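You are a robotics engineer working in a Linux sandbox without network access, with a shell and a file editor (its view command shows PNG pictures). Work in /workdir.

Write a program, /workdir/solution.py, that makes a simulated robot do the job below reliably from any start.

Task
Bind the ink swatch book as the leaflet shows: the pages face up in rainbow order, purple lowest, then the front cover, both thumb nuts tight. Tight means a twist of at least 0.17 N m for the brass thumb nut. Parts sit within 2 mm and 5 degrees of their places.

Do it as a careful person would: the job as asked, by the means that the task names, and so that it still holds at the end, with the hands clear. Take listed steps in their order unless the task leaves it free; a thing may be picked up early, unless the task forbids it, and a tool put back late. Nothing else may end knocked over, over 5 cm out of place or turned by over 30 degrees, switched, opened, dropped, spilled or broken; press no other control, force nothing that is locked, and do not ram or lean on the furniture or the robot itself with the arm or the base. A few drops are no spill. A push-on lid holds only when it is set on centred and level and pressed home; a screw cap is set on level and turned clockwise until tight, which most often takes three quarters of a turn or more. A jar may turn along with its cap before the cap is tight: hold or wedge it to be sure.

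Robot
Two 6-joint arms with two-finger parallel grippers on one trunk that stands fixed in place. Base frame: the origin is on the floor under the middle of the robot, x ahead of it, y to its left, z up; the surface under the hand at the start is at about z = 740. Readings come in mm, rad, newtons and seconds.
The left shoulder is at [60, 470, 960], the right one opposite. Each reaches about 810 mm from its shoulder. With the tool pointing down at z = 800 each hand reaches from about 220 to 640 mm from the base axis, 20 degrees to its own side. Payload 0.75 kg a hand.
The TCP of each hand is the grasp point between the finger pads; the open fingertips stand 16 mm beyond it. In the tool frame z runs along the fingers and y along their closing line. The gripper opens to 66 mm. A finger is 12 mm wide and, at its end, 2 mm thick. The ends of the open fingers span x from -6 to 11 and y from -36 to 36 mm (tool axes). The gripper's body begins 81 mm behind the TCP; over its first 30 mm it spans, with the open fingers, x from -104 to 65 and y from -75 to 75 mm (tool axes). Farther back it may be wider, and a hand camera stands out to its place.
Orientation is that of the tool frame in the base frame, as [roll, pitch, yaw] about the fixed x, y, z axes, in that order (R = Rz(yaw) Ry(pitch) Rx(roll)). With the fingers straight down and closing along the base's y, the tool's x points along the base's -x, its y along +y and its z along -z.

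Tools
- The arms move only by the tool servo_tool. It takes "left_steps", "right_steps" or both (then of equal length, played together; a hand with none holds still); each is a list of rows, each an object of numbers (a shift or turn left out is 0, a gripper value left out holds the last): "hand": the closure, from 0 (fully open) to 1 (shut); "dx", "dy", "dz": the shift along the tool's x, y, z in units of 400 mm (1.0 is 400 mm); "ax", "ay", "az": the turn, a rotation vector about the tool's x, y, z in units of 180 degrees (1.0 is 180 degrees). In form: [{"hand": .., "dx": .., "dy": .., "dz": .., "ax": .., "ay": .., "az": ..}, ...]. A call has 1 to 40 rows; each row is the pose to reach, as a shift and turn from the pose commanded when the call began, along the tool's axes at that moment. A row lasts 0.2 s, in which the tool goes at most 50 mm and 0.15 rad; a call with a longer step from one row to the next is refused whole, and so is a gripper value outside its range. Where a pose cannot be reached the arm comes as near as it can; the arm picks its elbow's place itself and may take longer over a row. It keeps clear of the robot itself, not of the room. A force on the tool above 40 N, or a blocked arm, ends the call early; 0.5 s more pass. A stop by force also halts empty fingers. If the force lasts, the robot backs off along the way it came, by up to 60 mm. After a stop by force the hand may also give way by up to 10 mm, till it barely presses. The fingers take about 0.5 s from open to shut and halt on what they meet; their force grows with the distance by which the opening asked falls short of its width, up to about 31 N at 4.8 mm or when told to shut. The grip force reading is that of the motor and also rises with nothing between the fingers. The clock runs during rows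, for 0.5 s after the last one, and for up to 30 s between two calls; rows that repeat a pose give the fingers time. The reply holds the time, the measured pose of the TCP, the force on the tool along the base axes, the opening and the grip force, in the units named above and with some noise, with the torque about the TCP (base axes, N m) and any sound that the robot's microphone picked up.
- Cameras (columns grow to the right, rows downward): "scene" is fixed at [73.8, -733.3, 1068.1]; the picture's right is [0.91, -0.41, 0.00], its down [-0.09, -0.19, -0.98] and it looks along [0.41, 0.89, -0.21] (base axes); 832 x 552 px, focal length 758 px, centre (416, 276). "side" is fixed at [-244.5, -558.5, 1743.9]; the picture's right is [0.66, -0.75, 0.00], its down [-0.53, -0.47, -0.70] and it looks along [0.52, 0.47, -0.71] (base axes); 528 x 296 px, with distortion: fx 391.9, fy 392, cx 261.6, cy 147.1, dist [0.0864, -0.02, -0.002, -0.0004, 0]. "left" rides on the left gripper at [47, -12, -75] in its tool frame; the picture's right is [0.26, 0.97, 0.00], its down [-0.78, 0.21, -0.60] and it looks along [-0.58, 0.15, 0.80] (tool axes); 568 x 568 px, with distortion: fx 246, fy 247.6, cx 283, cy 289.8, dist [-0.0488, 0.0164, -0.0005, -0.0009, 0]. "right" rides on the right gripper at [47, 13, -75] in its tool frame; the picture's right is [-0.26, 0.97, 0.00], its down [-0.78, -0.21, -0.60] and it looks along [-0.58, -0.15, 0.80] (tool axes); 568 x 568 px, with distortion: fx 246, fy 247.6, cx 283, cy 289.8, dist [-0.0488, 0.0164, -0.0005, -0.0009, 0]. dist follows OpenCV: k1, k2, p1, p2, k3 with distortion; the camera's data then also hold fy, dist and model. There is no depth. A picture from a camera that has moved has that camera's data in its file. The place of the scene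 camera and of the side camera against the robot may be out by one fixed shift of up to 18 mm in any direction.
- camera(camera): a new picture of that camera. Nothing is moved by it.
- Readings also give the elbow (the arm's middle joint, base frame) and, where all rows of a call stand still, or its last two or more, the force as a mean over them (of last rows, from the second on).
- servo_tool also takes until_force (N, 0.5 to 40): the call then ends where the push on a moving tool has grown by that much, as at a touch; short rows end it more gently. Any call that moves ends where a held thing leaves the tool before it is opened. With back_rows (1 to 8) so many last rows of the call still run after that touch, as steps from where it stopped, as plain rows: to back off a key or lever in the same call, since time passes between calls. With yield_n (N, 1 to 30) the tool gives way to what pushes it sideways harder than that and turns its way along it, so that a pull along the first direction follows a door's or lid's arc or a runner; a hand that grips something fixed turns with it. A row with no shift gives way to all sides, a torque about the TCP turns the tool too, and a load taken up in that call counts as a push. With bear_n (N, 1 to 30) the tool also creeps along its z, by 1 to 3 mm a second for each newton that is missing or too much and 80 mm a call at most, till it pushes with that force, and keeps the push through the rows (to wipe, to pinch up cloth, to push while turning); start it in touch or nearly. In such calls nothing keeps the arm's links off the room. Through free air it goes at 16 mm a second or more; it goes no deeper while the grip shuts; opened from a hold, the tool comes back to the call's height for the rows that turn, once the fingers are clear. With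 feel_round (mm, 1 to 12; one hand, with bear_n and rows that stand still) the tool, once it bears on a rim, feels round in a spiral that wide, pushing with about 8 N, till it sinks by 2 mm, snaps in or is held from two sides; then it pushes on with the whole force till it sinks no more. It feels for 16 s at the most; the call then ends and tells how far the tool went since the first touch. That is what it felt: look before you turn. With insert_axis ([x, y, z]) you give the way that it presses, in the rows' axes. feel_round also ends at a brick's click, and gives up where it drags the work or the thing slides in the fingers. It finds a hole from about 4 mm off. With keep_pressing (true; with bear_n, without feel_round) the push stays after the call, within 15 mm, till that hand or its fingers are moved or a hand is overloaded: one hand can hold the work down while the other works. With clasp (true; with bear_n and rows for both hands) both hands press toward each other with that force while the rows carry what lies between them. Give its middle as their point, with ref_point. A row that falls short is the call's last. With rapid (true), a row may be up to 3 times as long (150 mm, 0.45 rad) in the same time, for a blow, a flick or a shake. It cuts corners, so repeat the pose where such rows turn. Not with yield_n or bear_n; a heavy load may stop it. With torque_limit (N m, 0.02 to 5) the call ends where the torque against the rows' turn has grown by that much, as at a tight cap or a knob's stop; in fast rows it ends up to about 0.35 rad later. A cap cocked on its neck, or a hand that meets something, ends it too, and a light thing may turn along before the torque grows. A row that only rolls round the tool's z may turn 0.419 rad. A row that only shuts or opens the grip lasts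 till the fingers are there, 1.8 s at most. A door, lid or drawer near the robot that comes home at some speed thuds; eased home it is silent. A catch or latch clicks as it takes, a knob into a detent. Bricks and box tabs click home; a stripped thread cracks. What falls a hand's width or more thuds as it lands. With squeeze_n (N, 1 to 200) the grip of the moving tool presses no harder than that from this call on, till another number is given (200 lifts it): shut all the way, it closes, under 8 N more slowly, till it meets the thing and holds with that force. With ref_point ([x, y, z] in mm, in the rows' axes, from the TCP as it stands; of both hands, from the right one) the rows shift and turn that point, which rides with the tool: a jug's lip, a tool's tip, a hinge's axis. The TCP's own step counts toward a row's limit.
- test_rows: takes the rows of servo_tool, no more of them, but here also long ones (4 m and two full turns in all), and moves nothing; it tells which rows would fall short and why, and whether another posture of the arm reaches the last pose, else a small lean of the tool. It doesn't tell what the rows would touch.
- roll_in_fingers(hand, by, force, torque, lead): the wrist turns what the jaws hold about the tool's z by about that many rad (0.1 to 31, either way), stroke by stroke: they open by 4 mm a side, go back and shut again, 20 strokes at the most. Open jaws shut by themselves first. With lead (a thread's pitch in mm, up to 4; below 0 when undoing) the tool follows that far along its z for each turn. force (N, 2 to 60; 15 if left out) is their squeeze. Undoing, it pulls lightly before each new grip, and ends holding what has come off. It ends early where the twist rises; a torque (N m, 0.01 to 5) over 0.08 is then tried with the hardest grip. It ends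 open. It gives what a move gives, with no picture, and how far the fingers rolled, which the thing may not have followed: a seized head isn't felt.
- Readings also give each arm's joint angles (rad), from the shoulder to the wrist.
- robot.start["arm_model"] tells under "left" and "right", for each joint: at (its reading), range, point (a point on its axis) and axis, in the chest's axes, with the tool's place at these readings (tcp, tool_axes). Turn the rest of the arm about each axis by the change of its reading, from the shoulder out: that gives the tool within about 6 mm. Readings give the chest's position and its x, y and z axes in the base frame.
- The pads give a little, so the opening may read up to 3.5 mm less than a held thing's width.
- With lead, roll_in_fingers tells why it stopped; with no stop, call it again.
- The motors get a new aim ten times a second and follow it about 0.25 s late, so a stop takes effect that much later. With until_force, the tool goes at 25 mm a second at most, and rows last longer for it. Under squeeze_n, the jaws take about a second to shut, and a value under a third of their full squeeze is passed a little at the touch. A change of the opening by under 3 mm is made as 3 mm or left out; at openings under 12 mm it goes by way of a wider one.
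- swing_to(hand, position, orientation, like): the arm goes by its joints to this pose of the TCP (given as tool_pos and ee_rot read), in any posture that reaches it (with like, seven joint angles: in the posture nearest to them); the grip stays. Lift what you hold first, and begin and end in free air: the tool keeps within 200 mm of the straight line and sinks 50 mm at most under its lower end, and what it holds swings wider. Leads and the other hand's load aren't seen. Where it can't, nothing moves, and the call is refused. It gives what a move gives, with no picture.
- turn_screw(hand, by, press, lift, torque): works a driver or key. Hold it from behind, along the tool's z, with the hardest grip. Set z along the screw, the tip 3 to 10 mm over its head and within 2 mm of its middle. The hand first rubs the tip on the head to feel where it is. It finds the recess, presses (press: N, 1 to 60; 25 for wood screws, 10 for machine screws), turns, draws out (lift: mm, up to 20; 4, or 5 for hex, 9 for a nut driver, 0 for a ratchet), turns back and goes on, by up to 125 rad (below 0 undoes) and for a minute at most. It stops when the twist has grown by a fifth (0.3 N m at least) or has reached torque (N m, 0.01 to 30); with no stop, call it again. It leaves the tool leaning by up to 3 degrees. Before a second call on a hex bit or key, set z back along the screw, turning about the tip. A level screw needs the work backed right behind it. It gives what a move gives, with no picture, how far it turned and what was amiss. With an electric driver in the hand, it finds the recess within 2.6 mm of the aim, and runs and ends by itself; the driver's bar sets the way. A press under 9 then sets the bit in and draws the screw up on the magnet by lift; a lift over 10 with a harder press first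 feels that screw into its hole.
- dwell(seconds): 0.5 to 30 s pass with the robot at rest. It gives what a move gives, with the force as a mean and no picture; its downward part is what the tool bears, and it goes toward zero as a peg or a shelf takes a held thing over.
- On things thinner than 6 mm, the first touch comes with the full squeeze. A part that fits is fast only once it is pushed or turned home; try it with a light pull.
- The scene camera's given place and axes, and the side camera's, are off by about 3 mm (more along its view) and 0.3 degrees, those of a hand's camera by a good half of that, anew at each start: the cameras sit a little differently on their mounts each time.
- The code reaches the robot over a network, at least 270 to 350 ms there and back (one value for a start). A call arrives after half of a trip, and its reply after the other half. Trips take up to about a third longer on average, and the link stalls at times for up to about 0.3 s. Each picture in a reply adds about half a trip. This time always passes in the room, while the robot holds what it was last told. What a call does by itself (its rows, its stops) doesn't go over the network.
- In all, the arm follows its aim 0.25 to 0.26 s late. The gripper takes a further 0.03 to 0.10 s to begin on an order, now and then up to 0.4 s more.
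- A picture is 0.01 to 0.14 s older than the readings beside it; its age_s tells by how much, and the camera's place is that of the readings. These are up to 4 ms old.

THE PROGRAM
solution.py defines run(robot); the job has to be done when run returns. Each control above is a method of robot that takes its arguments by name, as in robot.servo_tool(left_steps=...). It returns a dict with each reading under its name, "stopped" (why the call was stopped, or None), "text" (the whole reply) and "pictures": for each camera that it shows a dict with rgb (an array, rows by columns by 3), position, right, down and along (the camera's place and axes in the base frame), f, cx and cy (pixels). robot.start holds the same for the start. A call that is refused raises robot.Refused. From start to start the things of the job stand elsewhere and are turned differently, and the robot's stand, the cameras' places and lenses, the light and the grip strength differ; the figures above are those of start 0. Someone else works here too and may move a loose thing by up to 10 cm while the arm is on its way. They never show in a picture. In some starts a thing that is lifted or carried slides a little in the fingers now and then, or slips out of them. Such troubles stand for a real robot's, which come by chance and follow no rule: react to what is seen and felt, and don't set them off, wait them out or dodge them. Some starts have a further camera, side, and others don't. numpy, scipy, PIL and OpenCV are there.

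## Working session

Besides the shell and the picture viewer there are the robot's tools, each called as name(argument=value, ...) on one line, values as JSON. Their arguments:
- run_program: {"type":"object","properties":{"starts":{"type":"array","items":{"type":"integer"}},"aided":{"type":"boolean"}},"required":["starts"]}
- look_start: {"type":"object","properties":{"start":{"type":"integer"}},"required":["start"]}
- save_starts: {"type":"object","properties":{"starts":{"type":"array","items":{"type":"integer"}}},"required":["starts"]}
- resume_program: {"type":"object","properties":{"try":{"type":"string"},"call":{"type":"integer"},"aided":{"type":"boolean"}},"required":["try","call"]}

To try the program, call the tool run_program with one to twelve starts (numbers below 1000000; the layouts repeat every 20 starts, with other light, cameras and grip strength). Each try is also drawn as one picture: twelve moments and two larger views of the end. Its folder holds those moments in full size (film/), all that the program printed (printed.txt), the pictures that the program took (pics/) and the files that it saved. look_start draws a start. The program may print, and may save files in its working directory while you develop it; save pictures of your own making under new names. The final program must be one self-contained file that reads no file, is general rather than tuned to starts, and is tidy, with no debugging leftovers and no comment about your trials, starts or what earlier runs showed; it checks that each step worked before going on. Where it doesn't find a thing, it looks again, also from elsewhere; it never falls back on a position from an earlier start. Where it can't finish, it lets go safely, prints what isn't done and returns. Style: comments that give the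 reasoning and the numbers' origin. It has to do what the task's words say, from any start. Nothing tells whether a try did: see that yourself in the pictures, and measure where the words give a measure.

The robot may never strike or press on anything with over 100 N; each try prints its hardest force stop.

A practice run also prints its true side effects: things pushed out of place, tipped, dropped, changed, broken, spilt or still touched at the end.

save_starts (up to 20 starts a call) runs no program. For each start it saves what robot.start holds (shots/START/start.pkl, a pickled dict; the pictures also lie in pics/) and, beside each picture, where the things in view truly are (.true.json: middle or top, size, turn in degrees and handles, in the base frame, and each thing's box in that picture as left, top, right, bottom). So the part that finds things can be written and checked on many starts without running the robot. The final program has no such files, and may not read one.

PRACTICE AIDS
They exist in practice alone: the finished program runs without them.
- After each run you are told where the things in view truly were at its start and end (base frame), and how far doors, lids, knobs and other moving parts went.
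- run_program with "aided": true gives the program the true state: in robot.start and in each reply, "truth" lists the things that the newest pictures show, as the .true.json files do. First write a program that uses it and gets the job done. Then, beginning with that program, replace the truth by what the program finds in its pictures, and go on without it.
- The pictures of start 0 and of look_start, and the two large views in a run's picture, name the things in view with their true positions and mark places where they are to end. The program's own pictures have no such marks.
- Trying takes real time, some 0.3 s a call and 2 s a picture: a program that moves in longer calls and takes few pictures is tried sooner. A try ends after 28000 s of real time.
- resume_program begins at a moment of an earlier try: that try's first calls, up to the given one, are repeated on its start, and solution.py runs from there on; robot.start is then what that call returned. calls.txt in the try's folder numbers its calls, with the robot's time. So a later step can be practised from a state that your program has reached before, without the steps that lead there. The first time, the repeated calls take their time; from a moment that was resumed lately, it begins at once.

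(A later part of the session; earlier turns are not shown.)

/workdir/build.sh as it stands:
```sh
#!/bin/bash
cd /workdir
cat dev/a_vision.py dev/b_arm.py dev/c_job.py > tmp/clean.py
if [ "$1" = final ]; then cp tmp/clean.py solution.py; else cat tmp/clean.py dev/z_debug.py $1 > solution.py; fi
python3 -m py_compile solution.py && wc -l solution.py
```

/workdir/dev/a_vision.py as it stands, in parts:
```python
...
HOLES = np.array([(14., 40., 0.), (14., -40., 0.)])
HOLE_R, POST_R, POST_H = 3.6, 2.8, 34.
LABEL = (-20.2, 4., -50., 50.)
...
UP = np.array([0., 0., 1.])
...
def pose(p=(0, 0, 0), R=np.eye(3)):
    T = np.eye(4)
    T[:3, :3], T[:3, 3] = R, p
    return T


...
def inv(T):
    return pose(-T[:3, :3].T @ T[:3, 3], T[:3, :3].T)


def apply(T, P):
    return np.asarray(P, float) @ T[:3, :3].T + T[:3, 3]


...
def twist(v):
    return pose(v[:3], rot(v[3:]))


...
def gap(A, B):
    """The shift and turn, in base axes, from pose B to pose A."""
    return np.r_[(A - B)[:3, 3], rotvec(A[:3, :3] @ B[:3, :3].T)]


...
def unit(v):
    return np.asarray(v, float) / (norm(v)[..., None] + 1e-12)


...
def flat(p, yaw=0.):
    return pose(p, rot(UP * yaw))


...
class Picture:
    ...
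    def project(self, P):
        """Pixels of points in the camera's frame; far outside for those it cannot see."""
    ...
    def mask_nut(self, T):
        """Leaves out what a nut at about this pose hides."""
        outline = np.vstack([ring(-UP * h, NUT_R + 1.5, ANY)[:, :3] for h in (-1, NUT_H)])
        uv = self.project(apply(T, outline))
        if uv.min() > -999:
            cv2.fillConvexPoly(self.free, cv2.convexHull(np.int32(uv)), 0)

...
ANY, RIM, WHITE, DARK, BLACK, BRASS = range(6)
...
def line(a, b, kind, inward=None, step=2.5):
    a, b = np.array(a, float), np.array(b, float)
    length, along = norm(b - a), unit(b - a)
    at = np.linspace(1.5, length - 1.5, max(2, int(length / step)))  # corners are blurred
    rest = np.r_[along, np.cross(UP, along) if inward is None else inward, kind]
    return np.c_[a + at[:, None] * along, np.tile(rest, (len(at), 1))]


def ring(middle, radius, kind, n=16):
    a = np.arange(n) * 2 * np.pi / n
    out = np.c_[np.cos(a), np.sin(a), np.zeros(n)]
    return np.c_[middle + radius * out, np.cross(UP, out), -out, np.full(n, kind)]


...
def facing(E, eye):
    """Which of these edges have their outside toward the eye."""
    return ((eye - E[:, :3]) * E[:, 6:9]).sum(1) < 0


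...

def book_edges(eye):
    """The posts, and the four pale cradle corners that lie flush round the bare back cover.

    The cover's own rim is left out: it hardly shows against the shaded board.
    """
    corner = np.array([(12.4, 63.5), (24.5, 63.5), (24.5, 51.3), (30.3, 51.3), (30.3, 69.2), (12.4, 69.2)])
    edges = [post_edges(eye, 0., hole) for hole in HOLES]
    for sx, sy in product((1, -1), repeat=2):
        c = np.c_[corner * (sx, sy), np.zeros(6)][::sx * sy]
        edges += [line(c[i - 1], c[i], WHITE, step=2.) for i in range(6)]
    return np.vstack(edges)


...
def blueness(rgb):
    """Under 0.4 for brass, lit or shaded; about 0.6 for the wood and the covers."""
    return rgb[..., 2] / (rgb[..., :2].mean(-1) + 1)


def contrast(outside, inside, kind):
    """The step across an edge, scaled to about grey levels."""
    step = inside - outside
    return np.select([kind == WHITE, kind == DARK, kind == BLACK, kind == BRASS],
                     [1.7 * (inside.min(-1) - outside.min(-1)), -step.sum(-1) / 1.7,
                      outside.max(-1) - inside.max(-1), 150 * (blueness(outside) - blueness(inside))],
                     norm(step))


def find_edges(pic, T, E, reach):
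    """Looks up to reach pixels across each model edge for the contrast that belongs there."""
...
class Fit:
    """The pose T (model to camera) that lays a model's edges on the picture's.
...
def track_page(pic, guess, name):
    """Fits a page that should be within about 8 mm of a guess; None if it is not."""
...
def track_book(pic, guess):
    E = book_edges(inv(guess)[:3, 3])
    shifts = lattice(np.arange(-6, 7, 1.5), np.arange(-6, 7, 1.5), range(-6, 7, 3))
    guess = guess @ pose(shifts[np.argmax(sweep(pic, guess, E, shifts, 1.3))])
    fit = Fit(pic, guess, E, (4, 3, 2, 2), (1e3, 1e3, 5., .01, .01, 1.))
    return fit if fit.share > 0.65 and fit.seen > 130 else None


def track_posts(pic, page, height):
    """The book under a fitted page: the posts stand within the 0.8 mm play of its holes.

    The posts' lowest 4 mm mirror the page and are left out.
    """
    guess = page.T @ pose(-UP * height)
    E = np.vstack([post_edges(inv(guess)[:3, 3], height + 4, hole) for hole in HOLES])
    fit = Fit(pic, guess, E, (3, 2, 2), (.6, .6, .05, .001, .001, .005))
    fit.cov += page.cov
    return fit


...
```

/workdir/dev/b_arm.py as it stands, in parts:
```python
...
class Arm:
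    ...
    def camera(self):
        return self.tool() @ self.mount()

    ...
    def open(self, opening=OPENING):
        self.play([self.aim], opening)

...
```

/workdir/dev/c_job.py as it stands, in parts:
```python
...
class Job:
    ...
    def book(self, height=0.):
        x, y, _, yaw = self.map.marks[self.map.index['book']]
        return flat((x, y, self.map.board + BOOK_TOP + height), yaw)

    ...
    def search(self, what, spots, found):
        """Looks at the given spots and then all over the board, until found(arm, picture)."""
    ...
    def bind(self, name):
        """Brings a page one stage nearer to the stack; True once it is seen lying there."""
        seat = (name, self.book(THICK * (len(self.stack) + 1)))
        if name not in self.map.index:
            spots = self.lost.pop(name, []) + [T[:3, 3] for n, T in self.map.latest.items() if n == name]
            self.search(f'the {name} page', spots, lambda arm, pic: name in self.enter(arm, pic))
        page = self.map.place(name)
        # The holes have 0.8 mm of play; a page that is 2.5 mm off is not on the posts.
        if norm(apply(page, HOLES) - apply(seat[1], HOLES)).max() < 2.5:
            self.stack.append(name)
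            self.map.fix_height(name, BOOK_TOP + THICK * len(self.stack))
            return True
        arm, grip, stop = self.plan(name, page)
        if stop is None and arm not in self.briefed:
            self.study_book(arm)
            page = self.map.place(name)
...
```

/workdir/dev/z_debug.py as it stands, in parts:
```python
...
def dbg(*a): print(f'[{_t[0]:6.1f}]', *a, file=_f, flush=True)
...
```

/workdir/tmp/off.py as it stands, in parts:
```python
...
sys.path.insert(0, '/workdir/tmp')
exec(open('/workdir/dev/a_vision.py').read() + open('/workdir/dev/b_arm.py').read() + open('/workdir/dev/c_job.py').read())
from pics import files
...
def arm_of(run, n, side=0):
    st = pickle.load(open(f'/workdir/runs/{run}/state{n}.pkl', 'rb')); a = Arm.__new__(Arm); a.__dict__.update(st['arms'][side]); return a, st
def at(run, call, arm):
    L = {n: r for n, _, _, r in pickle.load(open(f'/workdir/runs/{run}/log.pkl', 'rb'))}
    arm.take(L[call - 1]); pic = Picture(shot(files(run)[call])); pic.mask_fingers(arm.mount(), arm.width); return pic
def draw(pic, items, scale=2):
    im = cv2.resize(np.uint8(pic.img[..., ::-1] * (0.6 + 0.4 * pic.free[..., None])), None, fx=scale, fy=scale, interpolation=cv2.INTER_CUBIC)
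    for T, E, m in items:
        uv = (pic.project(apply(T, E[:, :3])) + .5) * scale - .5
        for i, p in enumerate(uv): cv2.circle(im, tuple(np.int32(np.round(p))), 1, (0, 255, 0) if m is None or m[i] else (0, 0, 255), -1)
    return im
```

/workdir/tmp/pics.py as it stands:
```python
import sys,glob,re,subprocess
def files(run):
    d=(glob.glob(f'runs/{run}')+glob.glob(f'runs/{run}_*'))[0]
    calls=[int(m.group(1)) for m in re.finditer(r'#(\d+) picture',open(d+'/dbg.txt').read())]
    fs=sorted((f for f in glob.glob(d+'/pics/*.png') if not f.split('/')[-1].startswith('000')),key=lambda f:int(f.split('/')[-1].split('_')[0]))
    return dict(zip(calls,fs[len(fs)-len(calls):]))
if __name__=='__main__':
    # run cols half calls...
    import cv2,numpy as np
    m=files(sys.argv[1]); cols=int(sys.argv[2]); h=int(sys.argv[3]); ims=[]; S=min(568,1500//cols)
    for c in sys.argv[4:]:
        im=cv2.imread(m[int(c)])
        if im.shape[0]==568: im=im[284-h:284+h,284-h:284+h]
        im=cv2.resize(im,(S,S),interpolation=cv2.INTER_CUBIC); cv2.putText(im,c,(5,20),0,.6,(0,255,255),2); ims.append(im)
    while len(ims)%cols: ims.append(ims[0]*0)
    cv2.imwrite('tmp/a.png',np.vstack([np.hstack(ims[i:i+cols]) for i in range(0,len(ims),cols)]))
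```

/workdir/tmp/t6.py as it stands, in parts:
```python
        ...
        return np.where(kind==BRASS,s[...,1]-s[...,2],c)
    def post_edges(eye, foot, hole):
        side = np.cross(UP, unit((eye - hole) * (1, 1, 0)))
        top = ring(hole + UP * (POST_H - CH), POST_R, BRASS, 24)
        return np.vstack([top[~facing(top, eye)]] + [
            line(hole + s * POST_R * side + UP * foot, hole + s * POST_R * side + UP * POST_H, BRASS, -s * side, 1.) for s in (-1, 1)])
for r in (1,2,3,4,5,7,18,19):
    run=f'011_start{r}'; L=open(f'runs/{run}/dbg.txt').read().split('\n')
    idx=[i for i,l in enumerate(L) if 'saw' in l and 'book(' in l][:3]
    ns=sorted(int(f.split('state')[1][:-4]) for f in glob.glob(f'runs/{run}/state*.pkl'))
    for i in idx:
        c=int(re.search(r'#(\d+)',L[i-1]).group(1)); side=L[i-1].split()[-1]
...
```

```bash
cd /workdir; cat > tmp/t7.py <<'EOF'
exec(open('/workdir/tmp/off.py').read())
import re
POST_R=3.0
ims=[]
for r in (1,7,19):
    run=f'011_start{r}'; L=open(f'runs/{run}/dbg.txt').read().split('\n')
    idx=[i for i,l in enumerate(L) if 'saw' in l and 'book(' in l][1:3]
    ns=sorted(int(f.split('state')[1][:-4]) for f in glob.glob(f'runs/{run}/state*.pkl'))
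    for i in idx:
        c=int(re.search(r'#(\d+)',L[i-1]).group(1)); side=L[i-1].split()[-1]
        n=[k for k in ns if k>c+10][0]
        a,st=arm_of(run,n,int(side=='right')); pic=at(run,c,a)
        m=st['map']['marks'][st['map']['index']['book']]
        G=inv(a.camera())@flat(m[:3],m[3])
        f=track_book(pic,G)
        T=f.T if f else G
        E=book_edges(inv(T)[:3,3])
        im=draw(pic,[(T,E,None)],5)
        for h in HOLES:
            u,v=np.int32(pic.project(apply(T,h+UP*17))*5); ims.append(im[v-150:v+150,u-150:u+150])
cv2.imwrite('tmp/a.png',np.vstack([np.hstack(ims[i:i+4]) for i in range(0,12,4)]))
EOF
python3 tmp/t7.py
```

```text
(no output)
```

View /workdir/tmp/a.png

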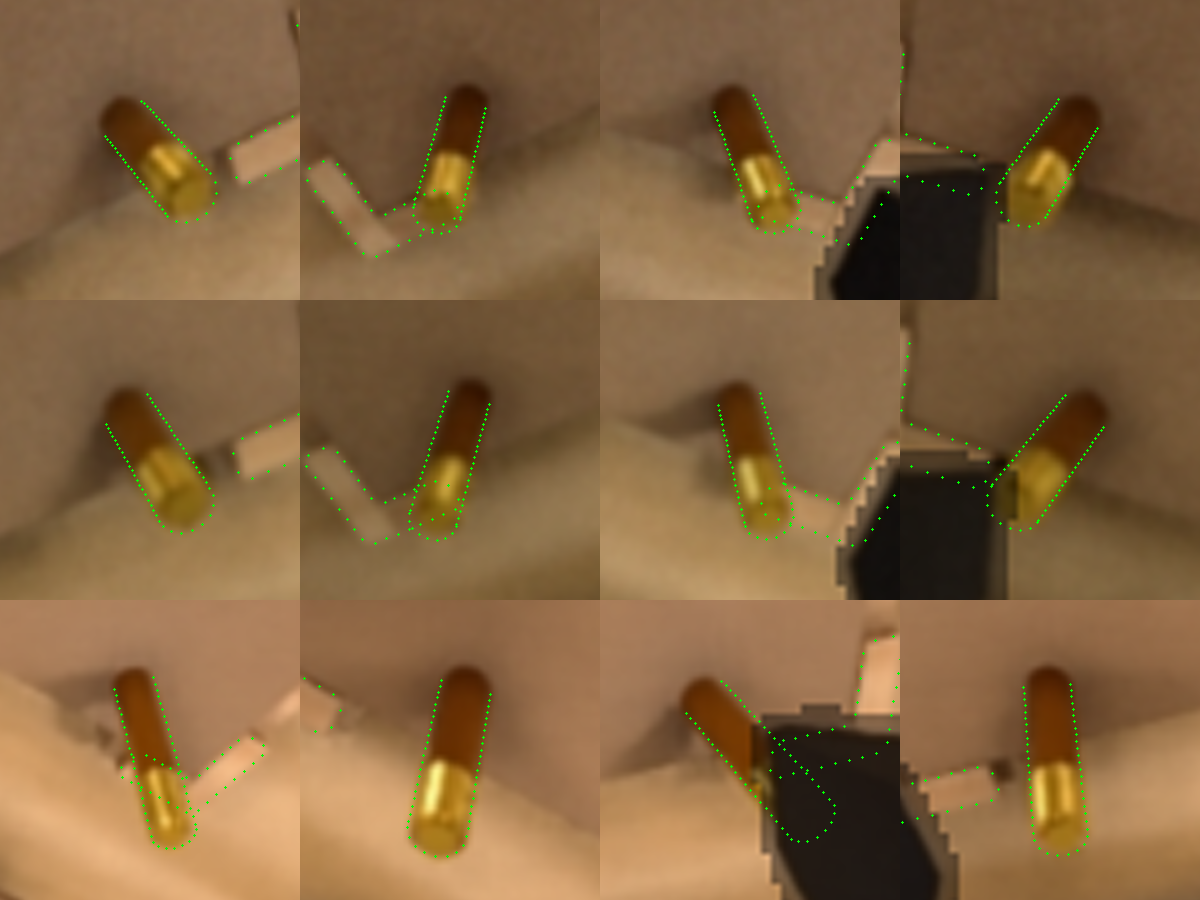

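```bash
cd /workdir; python3 - <<'EOF'
s=open('dev/a_vision.py').read()
s=s.replace("HOLE_R, POST_R, POST_H = 3.6, 2.8, 34.","HOLE_R, POST_R, POST_H, THREAD_H = 3.6, 3., 34., 13.")
old=s[s.index("def post_edges("):s.index("def book_edges(")]
new='''def post_edges(eye, foot, hole):
    """The flanks and far rim of a post above the height foot: a brown shank with a brass end."""
    side = np.cross(UP, unit((eye - hole) * (1, 1, 0)))
    top, joint = ring(hole + UP * (POST_H - 0.7), POST_R, BRASS, 24), POST_H - THREAD_H  # 0.7: chamfer
    return np.vstack([top[~facing(top, eye)]] + [
        line(hole + s * POST_R * side + UP * a, hole + s * POST_R * side + UP * b, kind, -s * side, 1.2)
        for s in (-1, 1) for a, b, kind in ((foot, joint, ANY), (max(foot, joint), POST_H, BRASS)) if b > a + 3])


'''
s=s.replace(old,new)
s=s.replace("outside.max(-1) - inside.max(-1), 150 * (blueness(outside) - blueness(inside))],","outside.max(-1) - inside.max(-1), step[..., 1] - step[..., 2]],")
s=s.replace("the posts stand within the 0.8 mm play","the posts stand within the 0.6 mm play")
open('dev/a_vision.py','w').write(s)
s=open('dev/c_job.py').read()
s=s.replace("# The holes have 0.8 mm of play","# The holes have 0.6 mm of play")
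open('dev/c_job.py','w').write(s)
EOF
python3 tmp/t6.py old 2>&1 | sed 's/np.float64//g; s/np.int64//g; s/array//g'
```

```text
011_start1 4 [((0.77), (257), ([ 0.02,  0.35, -0.15])), ((0.77), (257), ([ 0.02,  0.35, -0.15])), (0.63)]
011_start1 7 [((0.71), (243), ([0.19, 0.1 , 0.23])), ((0.73), (244), ([0.19, 0.1 , 0.24])), (0.55)]
011_start1 10 [((0.67), (220), ([ 0.3 ,  0.09, -0.17])), ((0.67), (221), ([ 0.32,  0.08, -0.2 ])), (0.35)]
    011_start1 213 0.81 1.00 27 posts-page [-0.27 -0.26 -0.  ] vs mark [ 0.42  0.74 -0.82]
    011_start1 412 0.93 1.00 27 posts-page [ 0.3  -0.32  0.  ] vs mark [-0.87  1.25 -0.66]
011_start2 4 [((0.75), (253), ([-0.05,  0.38,  0.09])), ((0.75), (254), ([-0.06,  0.38,  0.07])), (0.68)]
011_start2 7 [((0.73), (242), ([0.18, 0.06, 0.13])), ((0.73), (243), ([0.16, 0.06, 0.13])), (0.61)]
011_start2 10 [((0.7), (222), ([ 0.45,  0.13, -0.22])), ((0.7), (222), ([ 0.4 ,  0.13, -0.24])), (0.49)]
    011_start2 317 0.90 1.00 27 posts-page [-0.6   0.37 -0.  ] vs mark [ 0.39  1.07 -0.31]
    011_start2 569 0.85 1.00 26 posts-page [ 0.05 -0.02 -0.  ] vs mark [-0.64  1.67 -0.83]
011_start3 4 [((0.77), (260), ([ 0.27, -0.1 ,  0.2 ])), ((0.75), (260), ([ 0.27, -0.1 ,  0.19])), (0.62)]
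011_start3 7 [((0.79), (252), ([ 0.01, -0.09,  0.13])), ((0.79), (251), ([ 0.01, -0.09,  0.13])), (0.63)]
011_start3 10 [((0.8), (226), ([ 0.12,  0.12, -0.27])), ((0.81), (226), ([ 0.11,  0.12, -0.27])), (0.55)]
    011_start3 247 0.87 1.00 27 posts-page [-0.77  0.28 -0.  ] vs mark [-0.68  0.64 -0.23]
    011_start3 479 0.87 1.00 26 posts-page [-0.73 -0.19 -0.  ] vs mark [-0.92  0.8  -0.87]
011_start4 4 [((0.79), (261), ([-0.09,  0.53,  0.29])), ((0.79), (261), ([-0.1 ,  0.53,  0.29])), (0.64)]
011_start4 16 [((0.8), (225), ([ 0.26, -0.07,  0.21])), ((0.81), (226), ([ 0.26, -0.07,  0.21])), (0.5)]
011_start4 19 [((0.68), (189), ([-0.19, -0.04, -0.33])), None, (0.15)]
    011_start4 224 0.82 1.00 26 posts-page [-0.55 -0.3  -0.  ] vs mark [-0.16  0.84 -0.15]
    011_start4 418 0.85 1.00 26 posts-page [-0.29 -0.23 -0.  ] vs mark [-1.08  1.21 -0.9 ]
011_start5 4 [((0.79), (257), ([0.42, 0.55, 0.04])), ((0.79), (257), ([0.41, 0.54, 0.05])), (0.66)]
011_start5 7 [((0.7), (247), ([0.01, 0.05, 0.09])), ((0.71), (247), ([0.01, 0.05, 0.09])), (0.56)]
011_start5 10 [((0.73), (237), ([ 0.41,  0.02, -0.22])), ((0.73), (237), ([ 0.39,  0.01, -0.21])), (0.58)]
    011_start5 227 0.88 1.00 27 posts-page [-0.37 -0.29 -0.  ] vs mark [ 0.1   1.05 -0.64]
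    011_start5 426 0.90 1.00 27 posts-page [-0.11 -0.31  0.  ] vs mark [-1.1   1.3  -0.69]
011_start7 4 [((0.74), (257), ([ 0.3 , -0.06,  0.02])), ((0.73), (258), ([ 0.3 , -0.06,  0.03])), (0.62)]
011_start7 30 [((0.68), (243), ([ 0.07,  0.06, -0.  ])), ((0.7), (243), ([ 0.06,  0.08, -0.03])), (0.5)]
011_start7 33 [((0.73), (214), ([ 0.18, -0.  , -0.26])), None, (0.48)]
    011_start7 421 0.83 0.96 27 posts-page [-0.7  -0.57 -0.  ] vs mark [0.42 0.91 0.76]
    011_start7 651 0.84 0.96 27 posts-page [-0.32 -0.04 -0.  ] vs mark [0.23 1.97 0.26]
011_start18 4 [((0.8), (258), ([-0.05,  0.19,  0.33])), ((0.79), (258), ([-0.05,  0.2 ,  0.33])), (0.65)]
011_start18 16 [((0.76), (240), ([-0.08, -0.17,  0.08])), ((0.76), (240), ([-0.08, -0.18,  0.08])), (0.54)]
011_start18 19 [((0.77), (211), ([ 0.19,  0.21, -0.32])), ((0.75), (212), ([ 0.2 ,  0.21, -0.32])), (0.45)]
    011_start18 250 0.75 1.00 27 posts-page [-0.34 -0.27 -0.  ] vs mark [-0.45  0.78 -0.23]
    011_start18 519 0.82 1.00 26 posts-page [ 0.13 -0.36  0.  ] vs mark [-1.44  1.35 -0.55]
011_start19 4 [((0.79), (258), ([ 0.24, -0.07,  0.1 ])), ((0.81), (258), ([ 0.24, -0.07,  0.1 ])), (0.66)]
011_start19 8 [((0.72), (229), ([ 0.12, -0.08,  0.4 ])), ((0.77), (228), ([ 0.28, -0.06, -0.45])), (0.43)]
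011_start19 11 [((0.86), (187), ([-0.13, -0.02,  0.26])), ((0.87), (188), ([-0.13, -0.01,  0.26])), (0.31)]
    011_start19 227 0.89 1.00 26 posts-page [-0.7  -0.17 -0.  ] vs mark [-0.12  0.4  -0.73]
    011_start19 477 0.89 0.88 26 posts-page [-0.25 -1.21 -0.  ] vs mark [-1.4   0.04 -0.17]
```

```bash
cd /workdir; cat > tmp/t8.py <<'EOF'
exec(open('/workdir/tmp/off.py').read())
import re
data=[]
for r in (1,2,3,4,5,7,18,19):
    run=f'011_start{r}'; L=open(f'runs/{run}/dbg.txt').read().split('\n')
    idx=[i for i,l in enumerate(L) if 'saw' in l and 'book(' in l][:3]
    ns=sorted(int(f.split('state')[1][:-4]) for f in glob.glob(f'runs/{run}/state*.pkl'))
    for i in idx:
        c=int(re.search(r'#(\d+)',L[i-1]).group(1)); side=L[i-1].split()[-1]
        n=[k for k in ns if k>c+10][0]
        a,st=arm_of(run,n,int(side=='right')); pic=at(run,c,a)
        m=st['map']['marks'][st['map']['index']['book']]
        data.append((pic,inv(a.camera())@flat(m[:3],m[3])))
_c=contrast
def contrast(o,i,kind):
    return np.where(kind==6,150*(blueness(o)-blueness(i)),np.where(kind==7,o[...,2]-i[...,2],_c(o,i,kind)))
for R,K,K2 in ((2.8,6,5),(2.8,DARK,5),(2.8,ANY,5),(2.8,7,5),(2.6,7,5),(2.6,DARK,5),(3,DARK,5),(2.8,6,6)):
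    def post_edges(eye, foot, hole):
        side = np.cross(UP, unit((eye - hole) * (1, 1, 0)))
        top, joint = ring(hole + UP * (POST_H - 0.7), POST_R, K2, 24), POST_H - THREAD_H
        return np.vstack([top[~facing(top, eye)]] + [
            line(hole + s * r * side + UP * a, hole + s * r * side + UP * b, kind, -s * side, 1.2)
            for s in (-1, 1) for a, b, r,kind in ((foot, joint, R,K), (max(foot, joint), POST_H, POST_R,K2)) if b > a + 3])
    res=[]
    for pic,G in data:
        E=book_edges(inv(G)[:3,3]); f=Fit(pic,G,E,(4,3,2,2),(1e3,1e3,5.,.01,.01,1.))
        seen=find_edges(pic,f.T,E,2)[3]
        sh=(E[:,2]>.1)&(E[:,2]<21)&seen; br=(E[:,2]>21)&seen; cr=(E[:,2]<.1)&seen
        res.append((f.share,f.matched[sh].mean(),f.matched[br].mean(),f.matched[cr].mean()))
    print(R,K,K2,np.mean(res,0),np.min(res,0))
EOF
python3 tmp/t8.py
```

```text
2.8 6 5 [0.77 0.87 0.59 0.8 ] [0.63 0.59 0.27 0.69]
2.8 3 5 [0.74 0.79 0.59 0.79] [0.65 0.65 0.3  0.66]
2.8 0 5 [0.76 0.86 0.59 0.79] [0.65 0.65 0.3  0.66]
2.8 7 5 [0.77 0.89 0.59 0.79] [0.66 0.67 0.3  0.66]
2.6 7 5 [0.74 0.73 0.59 0.83] [0.69 0.59 0.27 0.72]
2.6 3 5 [0.72 0.63 0.59 0.83] [0.65 0.54 0.36 0.72]
3 3 5 [0.74 0.77 0.59 0.8 ] [0.65 0.59 0.3  0.68]
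2.8 6 6 [0.75 0.83 0.51 0.82] [0.67 0.5  0.29 0.67]
```

```bash
cd /workdir; cat > tmp/t9.py <<'EOF'
exec(open('/workdir/tmp/t8.py').read().split('for R,K,K2')[0])
from scipy.optimize import least_squares
def model(eye,p):
    R1,R2,H,hx,hy,cx,cy=p
    out=[]
    for sy in (1,-1):
        hole=np.array([hx,hy*sy,0])
        side = np.cross(UP, unit((eye - hole) * (1, 1, 0)))
        top = ring(hole + UP * H, R2, BRASS, 24); k=~facing(ring(np.array([14,40*sy,33.]),3,0,24),eye)
        out.append(top[k])
        for s in (-1,1):
            out.append(line(hole + s * R1 * side, hole + s * R1 * side + UP * 21, 7, -s * side, 1.19))
            out.append(line(hole + s * R2 * side+UP*21, hole + s * R2 * side + UP * 34, BRASS, -s * side, 1.19))
    corner = np.array([(12.4, 63.5), (24.5, 63.5), (24.5, 51.3), (30.3, 51.3), (30.3, 69.2), (12.4, 69.2)])
    for sx, sy in product((1, -1), repeat=2):
        c = np.c_[corner * (sx, sy), np.zeros(6)][::sx * sy]
        e=np.vstack([line(c[i - 1], c[i], WHITE, step=2.) for i in range(6)]); e[:,2]+=cx; e[:,:2]*=1+cy/60
        out.append(e)
    return np.vstack(out)
p=np.array([2.8,3,33.3,14,40,0,0])
for it in range(4):
    obs=[]; sh=[]
    for pic,G in data:
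        eye=inv(G)[:3,3]; E=model(eye,p); f=Fit(pic,G,E,(4,3,2,2),(1e3,1e3,5.,.01,.01,1.))
        hit,across,w,seen=find_edges(pic,f.T,E,2.5); obs.append((pic,f.T,eye,hit,across,w,G))
        sh.append([f.matched[(E[:,9]==k)&seen].mean() for k in (7,BRASS,WHITE)])
    print(p,np.mean(sh,0))
    def res(x):
        r=[]
        for k,(pic,T,eye,hit,across,w,G) in enumerate(obs):
            T2=T@twist(x[7+6*k:13+6*k]*[1,1,1,.01,.01,.01]); E=model(eye,x[:7])
            r.append(((hit-pic.project(apply(T2,E[:,:3])))*across).sum(1)*np.sqrt(w))
            d=gap(inv(G)@T2,np.eye(4)); r.append(d*[.5,.5,1,100,100,50])
        r.append((x[[3,4]]-[14,40])*np.array([.1,float(sys.argv[1])]))
        return np.concatenate(r)
    p=least_squares(res,np.r_[p,np.zeros(6*len(obs))],loss='cauchy',f_scale=.6,max_nfev=4).x[:7]
print(p)
EOF
time python3 tmp/t9.py 0.1
```

```text
[ 2.8  3.  33.3 14.  40.   0.   0. ] [0.89 0.59 0.79]
[ 2.84  2.72 30.53 13.56 39.44  0.22 -0.03] [0.97 0.77 0.82]
[ 2.83  2.81 31.13 14.31 39.79 -0.21  0.12] [0.92 0.96 0.86]
[ 2.86  2.83 31.13 14.45 39.84 -0.46  0.18] [0.91 0.96 0.86]
[ 2.87  2.83 31.14 14.46 39.84 -0.47  0.19]
real	1m34.984s
user	1m35.784s
sys	0m0.340s
```

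```bash
cd /workdir; cat > tmp/t10.py <<'EOF'
exec(open('/workdir/tmp/off.py').read())
import re
data=[]
for r in (1,2,3,4,5,7,18,19):
    run=f'011_start{r}'; L=open(f'runs/{run}/dbg.txt').read().split('\n')
    ns=sorted(int(f.split('state')[1][:-4]) for f in glob.glob(f'runs/{run}/state*.pkl'))
    idx=[i for i,l in enumerate(L) if 'nut_on False' in l][:2]
    for k,i in enumerate(idx):
        c=int(re.search(r'#(\d+)',L[i-1]).group(1)); side=L[i-1].split()[-1]
        n=max(k for k in ns if k<c)
        a,st=arm_of(run,n,int(side=='right')); pic=at(run,c,a); h=21
        m=st['map']['marks'][st['map']['index']['book']]
        G=inv(a.camera())@flat(m[:3]+UP*h,m[3])
        if k: pic.mask_nut(G@pose((14,40,14)))
        data.append((pic,track_page(pic,G,'cover'),a.camera(),m,k))
print(inv(data[0][1].T)[:3,3],inv(data[1][1].T)[:3,3])
for R,RT,H in ((3,3,33.3),(2.85,2.85,31.5),(3,3,31.5),(2.85,2.85,32.3),(2.9,2,33),(2.9,2,34),(2.9,1.5,34)):
    def post_edges(eye, foot, hole):
        side = np.cross(UP, unit((eye - hole) * (1, 1, 0)))
        top = ring(hole + UP * H, RT, BRASS, 24)
        return np.vstack([top[~facing(top, eye)]] + [line(hole + s * R * side + UP * foot, hole + s * R * side + UP * 33, BRASS, -s * side, 1.) for s in (-1, 1)])
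    res=[]
    for pic,page,C,m,k in data:
        f=track_posts(pic,page,21)
        res.append((f.share,*((inv(page.T)@f.T)[:2,3]),*(apply(C@f.T,HOLES[k]+UP*34)-apply(flat(m[:3],m[3]),HOLES[k]+UP*34))[:2]))
    res=np.array(res)
    print(R,RT,H,'first',res[::2].mean(0),res[::2].std(0),'second',res[1::2].mean(0),res[1::2].std(0))
ims=[]
for pic,page,C,m,k in data[:12]:
    im=draw(pic,[],12)
    u,v=np.int32(pic.project(apply(page.T,HOLES[k]+UP*7))*12); ims.append(im[v-150:v+150,u-150:u+150])
cv2.imwrite('tmp/a.png',np.vstack([np.hstack(ims[i:i+4]) for i in range(0,12,4)]))
EOF
python3 tmp/t10.py
```

```text
[-33.96  54.91 133.41] [-26.31 -17.56 150.54]
3 3 33.3 first [ 0.99 -0.53 -0.15 -0.01  0.81] [0.02 0.17 0.3  0.4  0.2 ] second [ 0.99 -0.15 -0.34 -0.89  1.19] [0.02 0.3  0.36 0.49 0.55]
2.85 2.85 31.5 first [ 0.92  0.23 -0.27  0.85  0.65] [0.11 0.19 0.27 0.39 0.22] second [ 0.85  0.33 -0.41 -0.37  1.14] [0.11 0.2  0.16 0.67 0.33]
3 3 31.5 first [ 1.    0.07 -0.33  0.67  0.6 ] [0.   0.18 0.29 0.4  0.22] second [ 0.98  0.33 -0.51 -0.37  1.05] [0.04 0.25 0.13 0.57 0.33]
2.85 2.85 32.3 first [ 0.96 -0.04 -0.2   0.54  0.73] [0.08 0.19 0.27 0.39 0.21] second [ 0.96  0.21 -0.41 -0.5   1.14] [0.06 0.24 0.22 0.55 0.4 ]
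2.9 2 33 first [ 0.8   0.41 -0.37  1.05  0.54] [0.07 0.18 0.27 0.41 0.23] second [ 0.7   0.24 -0.36 -0.47  1.19] [0.16 0.28 0.23 0.82 0.4 ]
2.9 2 34 first [ 0.84  0.08 -0.29  0.68  0.64] [0.06 0.2  0.28 0.39 0.22] second [ 0.83  0.29 -0.47 -0.41  1.08] [0.12 0.24 0.22 0.54 0.41]
2.9 1.5 34 first [ 0.75  0.26 -0.34  0.88  0.58] [0.11 0.28 0.26 0.57 0.25] second [ 0.65  0.15 -0.31 -0.57  1.24] [0.14 0.28 0.23 0.83 0.41]
```

View /workdir/tmp/a.png

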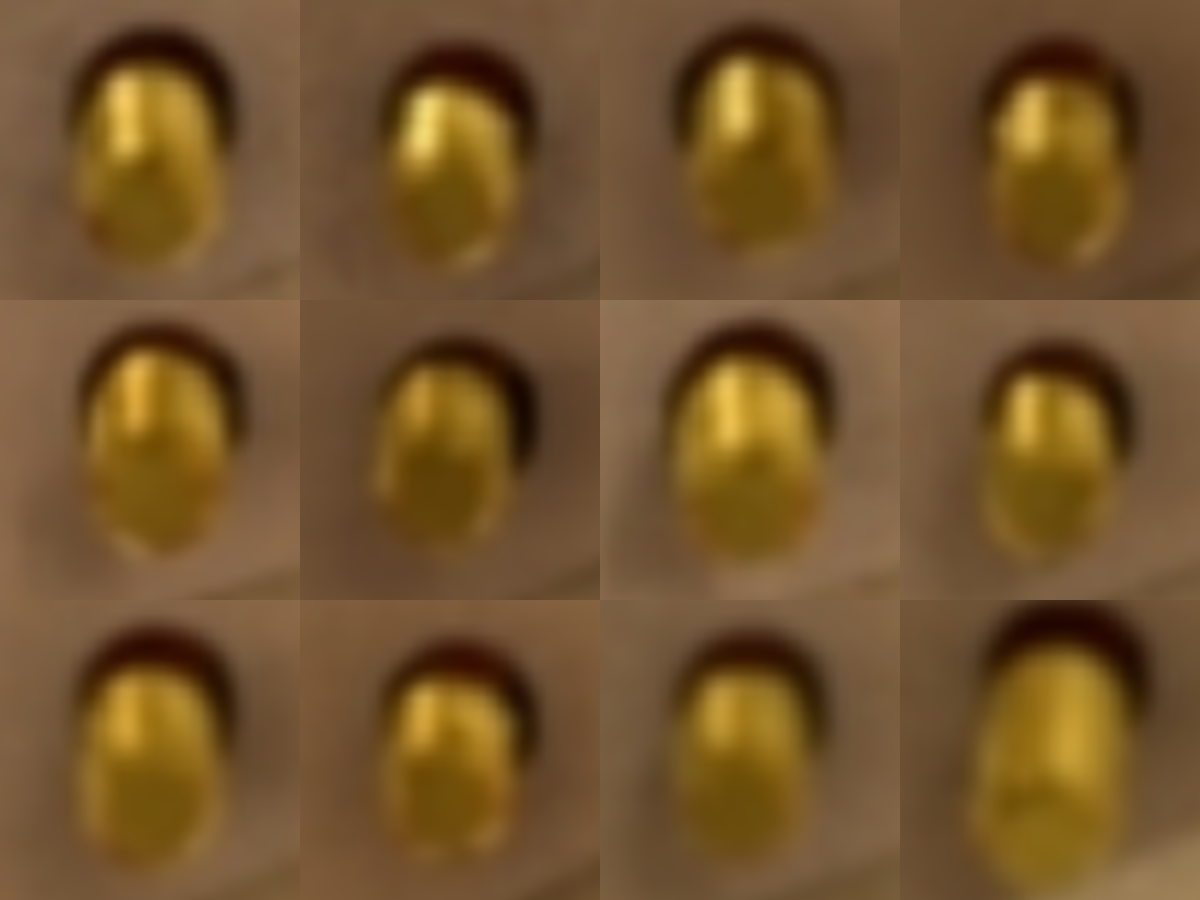

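```bash
cd /workdir; python3 - <<'EOF'
s=open('dev/a_vision.py').read()
s=s.replace("HOLE_R, POST_R, POST_H, THREAD_H = 3.6, 3., 34., 13.","HOLE_R, POST_R, POST_H = 3.6, 2.9, 34.\nSHANK_H, TAPER_H = 21., 31.7  # on a post: where its brass end begins, and where that starts to taper")
old=s[s.index("def post_edges("):s.index("def book_edges(")]
new='''def post_edges(eye, foot, hole):
    """The flanks and far rim of a post, above the height foot. Its tapered tip adds no outline."""
    side = np.cross(UP, unit((eye - hole) * (1, 1, 0)))
    rim = ring(hole + UP * TAPER_H, POST_R, BRASS, 24)
    parts = ((foot, SHANK_H, ANY), (max(foot, SHANK_H), TAPER_H + 1.5, BRASS))
    return np.vstack([rim[~facing(rim, eye)]] + [
        line(hole + s * POST_R * side + UP * a, hole + s * POST_R * side + UP * b, kind, -s * side, 1.2)
        for s in (-1, 1) for a, b, kind in parts if b > a + 3])


'''
s=s.replace(old,new)
s=s.replace("""    The posts' lowest 4 mm mirror the page and are left out.""","""    The posts' lowest 4 mm stand against the dark holes and are left out.""")
open('dev/a_vision.py','w').write(s)
EOF
python3 tmp/t6.py old 2>&1 | sed 's/np.float64//g; s/np.int64//g; s/array//g'
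```

```text
011_start1 4 [((0.82), (257), ([ 0.04,  0.35, -0.25])), ((0.82), (257), ([ 0.04,  0.33, -0.24])), (0.85)]
011_start1 7 [((0.87), (243), ([0.2 , 0.14, 0.  ])), ((0.86), (244), ([0.2 , 0.14, 0.02])), (1.0)]
011_start1 10 [((0.76), (220), ([ 0.34,  0.11, -0.25])), ((0.77), (222), ([ 0.35,  0.11, -0.29])), (0.69)]
    011_start1 213 0.81 0.88 25 posts-page [ 0.39 -0.35  0.  ] vs mark [ 1.15  0.63 -0.84]
    011_start1 412 0.93 1.00 25 posts-page [ 0.56 -0.45  0.  ] vs mark [-0.59  1.13 -0.66]
011_start2 4 [((0.84), (253), ([-0.02,  0.38,  0.02])), ((0.84), (253), ([-0.03,  0.38,  0.01])), (0.86)]
011_start2 7 [((0.86), (242), ([ 0.19,  0.1 , -0.03])), ((0.86), (243), ([ 0.19,  0.1 , -0.05])), (0.98)]
011_start2 10 [((0.79), (223), ([ 0.5 ,  0.17, -0.32])), ((0.79), (223), ([ 0.46,  0.17, -0.36])), (0.68)]
    011_start2 317 0.90 1.00 25 posts-page [0.04 0.2  0.  ] vs mark [ 1.11  0.86 -0.33]
    011_start2 569 0.85 1.00 24 posts-page [ 0.5  -0.26  0.  ] vs mark [-0.15  1.45 -0.84]
011_start3 4 [((0.83), (260), ([ 0.33, -0.1 ,  0.04])), ((0.83), (260), ([ 0.33, -0.1 ,  0.06])), (0.89)]
011_start3 7 [((0.9), (252), ([ 0.04, -0.1 ,  0.03])), ((0.89), (251), ([ 0.04, -0.1 ,  0.03])), (1.0)]
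011_start3 10 [((0.86), (228), ([ 0.16,  0.13, -0.37])), ((0.87), (228), ([ 0.15,  0.14, -0.37])), (0.83)]
    011_start3 247 0.87 1.00 25 posts-page [-0.12  0.08 -0.  ] vs mark [ 0.05  0.41 -0.26]
    011_start3 479 0.87 1.00 24 posts-page [-0.17 -0.39  0.  ] vs mark [-0.31  0.61 -0.88]
011_start4 4 [((0.89), (261), ([-0.06,  0.54,  0.19])), ((0.89), (261), ([-0.07,  0.54,  0.2 ])), (0.98)]
011_start4 16 [((0.89), (229), ([ 0.23, -0.03,  0.01])), ((0.91), (230), ([ 0.23, -0.02,  0.01])), (0.86)]
011_start4 19 [((0.75), (189), ([-0.16, -0.01, -0.31])), ((0.78), (188), ([ 0.02,  0.18, -0.32])), (0.36)]
    011_start4 224 0.82 1.00 24 posts-page [ 0.13 -0.4   0.  ] vs mark [ 0.6   0.72 -0.17]
    011_start4 418 0.85 0.88 24 posts-page [ 0.24 -0.37  0.  ] vs mark [-0.5   1.08 -0.91]
011_start5 4 [((0.84), (257), ([ 0.46,  0.51, -0.02])), ((0.84), (257), ([ 0.46,  0.51, -0.01])), (0.86)]
011_start5 7 [((0.79), (247), ([ 0.09,  0.05, -0.02])), ((0.8), (247), ([ 0.08,  0.06, -0.03])), (0.86)]
011_start5 10 [((0.77), (238), ([ 0.46,  0.04, -0.32])), ((0.78), (238), ([ 0.46,  0.03, -0.31])), (0.78)]
    011_start5 227 0.88 1.00 25 posts-page [ 0.27 -0.41  0.  ] vs mark [ 0.81  0.91 -0.67]
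    011_start5 426 0.90 1.00 25 posts-page [ 0.36 -0.52  0.  ] vs mark [-0.58  1.12 -0.7 ]
011_start7 4 [((0.82), (257), ([ 0.29, -0.03, -0.12])), ((0.83), (258), ([ 0.28, -0.04, -0.1 ])), (0.92)]
011_start7 30 [((0.82), (244), ([ 0.07,  0.08, -0.14])), ((0.81), (243), ([ 0.08,  0.08, -0.16])), (0.89)]
011_start7 33 [((0.8), (215), ([ 0.21,  0.05, -0.31])), None, (0.67)]
    011_start7 421 0.83 1.00 25 posts-page [-0.06 -0.72  0.  ] vs mark [1.13 0.73 0.71]
    011_start7 651 0.84 1.00 25 posts-page [ 0.37 -0.52  0.  ] vs mark [0.98 1.5  0.27]
011_start18 4 [((0.88), (258), ([-0.02,  0.19,  0.23])), ((0.88), (258), ([-0.01,  0.19,  0.23])), (0.95)]
011_start18 16 [((0.85), (240), ([-0.08, -0.16, -0.03])), ((0.85), (240), ([-0.08, -0.15, -0.02])), (0.85)]
011_start18 19 [((0.82), (211), ([ 0.14,  0.24, -0.38])), ((0.8), (212), ([ 0.2 ,  0.24, -0.34])), (0.64)]
    011_start18 250 0.75 1.00 25 posts-page [ 0.31 -0.31  0.  ] vs mark [ 0.27  0.71 -0.25]
    011_start18 519 0.82 0.75 24 posts-page [ 0.32 -0.38  0.  ] vs mark [-1.23  1.34 -0.55]
011_start19 4 [((0.88), (259), ([ 0.27, -0.05, -0.06])), ((0.88), (259), ([ 0.28, -0.05, -0.06])), (1.0)]
011_start19 8 [((0.83), (229), ([ 0.11, -0.08,  0.36])), ((0.83), (228), ([ 0.11, -0.08,  0.38])), (0.8)]
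011_start19 11 [((0.98), (187), ([-0.11, -0.05,  0.25])), ((0.99), (188), ([-0.11, -0.05,  0.25])), (0.48)]
    011_start19 227 0.89 1.00 24 posts-page [-0.09 -0.32  0.  ] vs mark [ 0.57  0.23 -0.75]
    011_start19 477 0.89 1.00 24 posts-page [ 0.42 -0.8  -0.  ] vs mark [-0.63  0.49 -0.18]
```

```bash
cd /workdir; ./build.sh
```

```text
1375 solution.py
```

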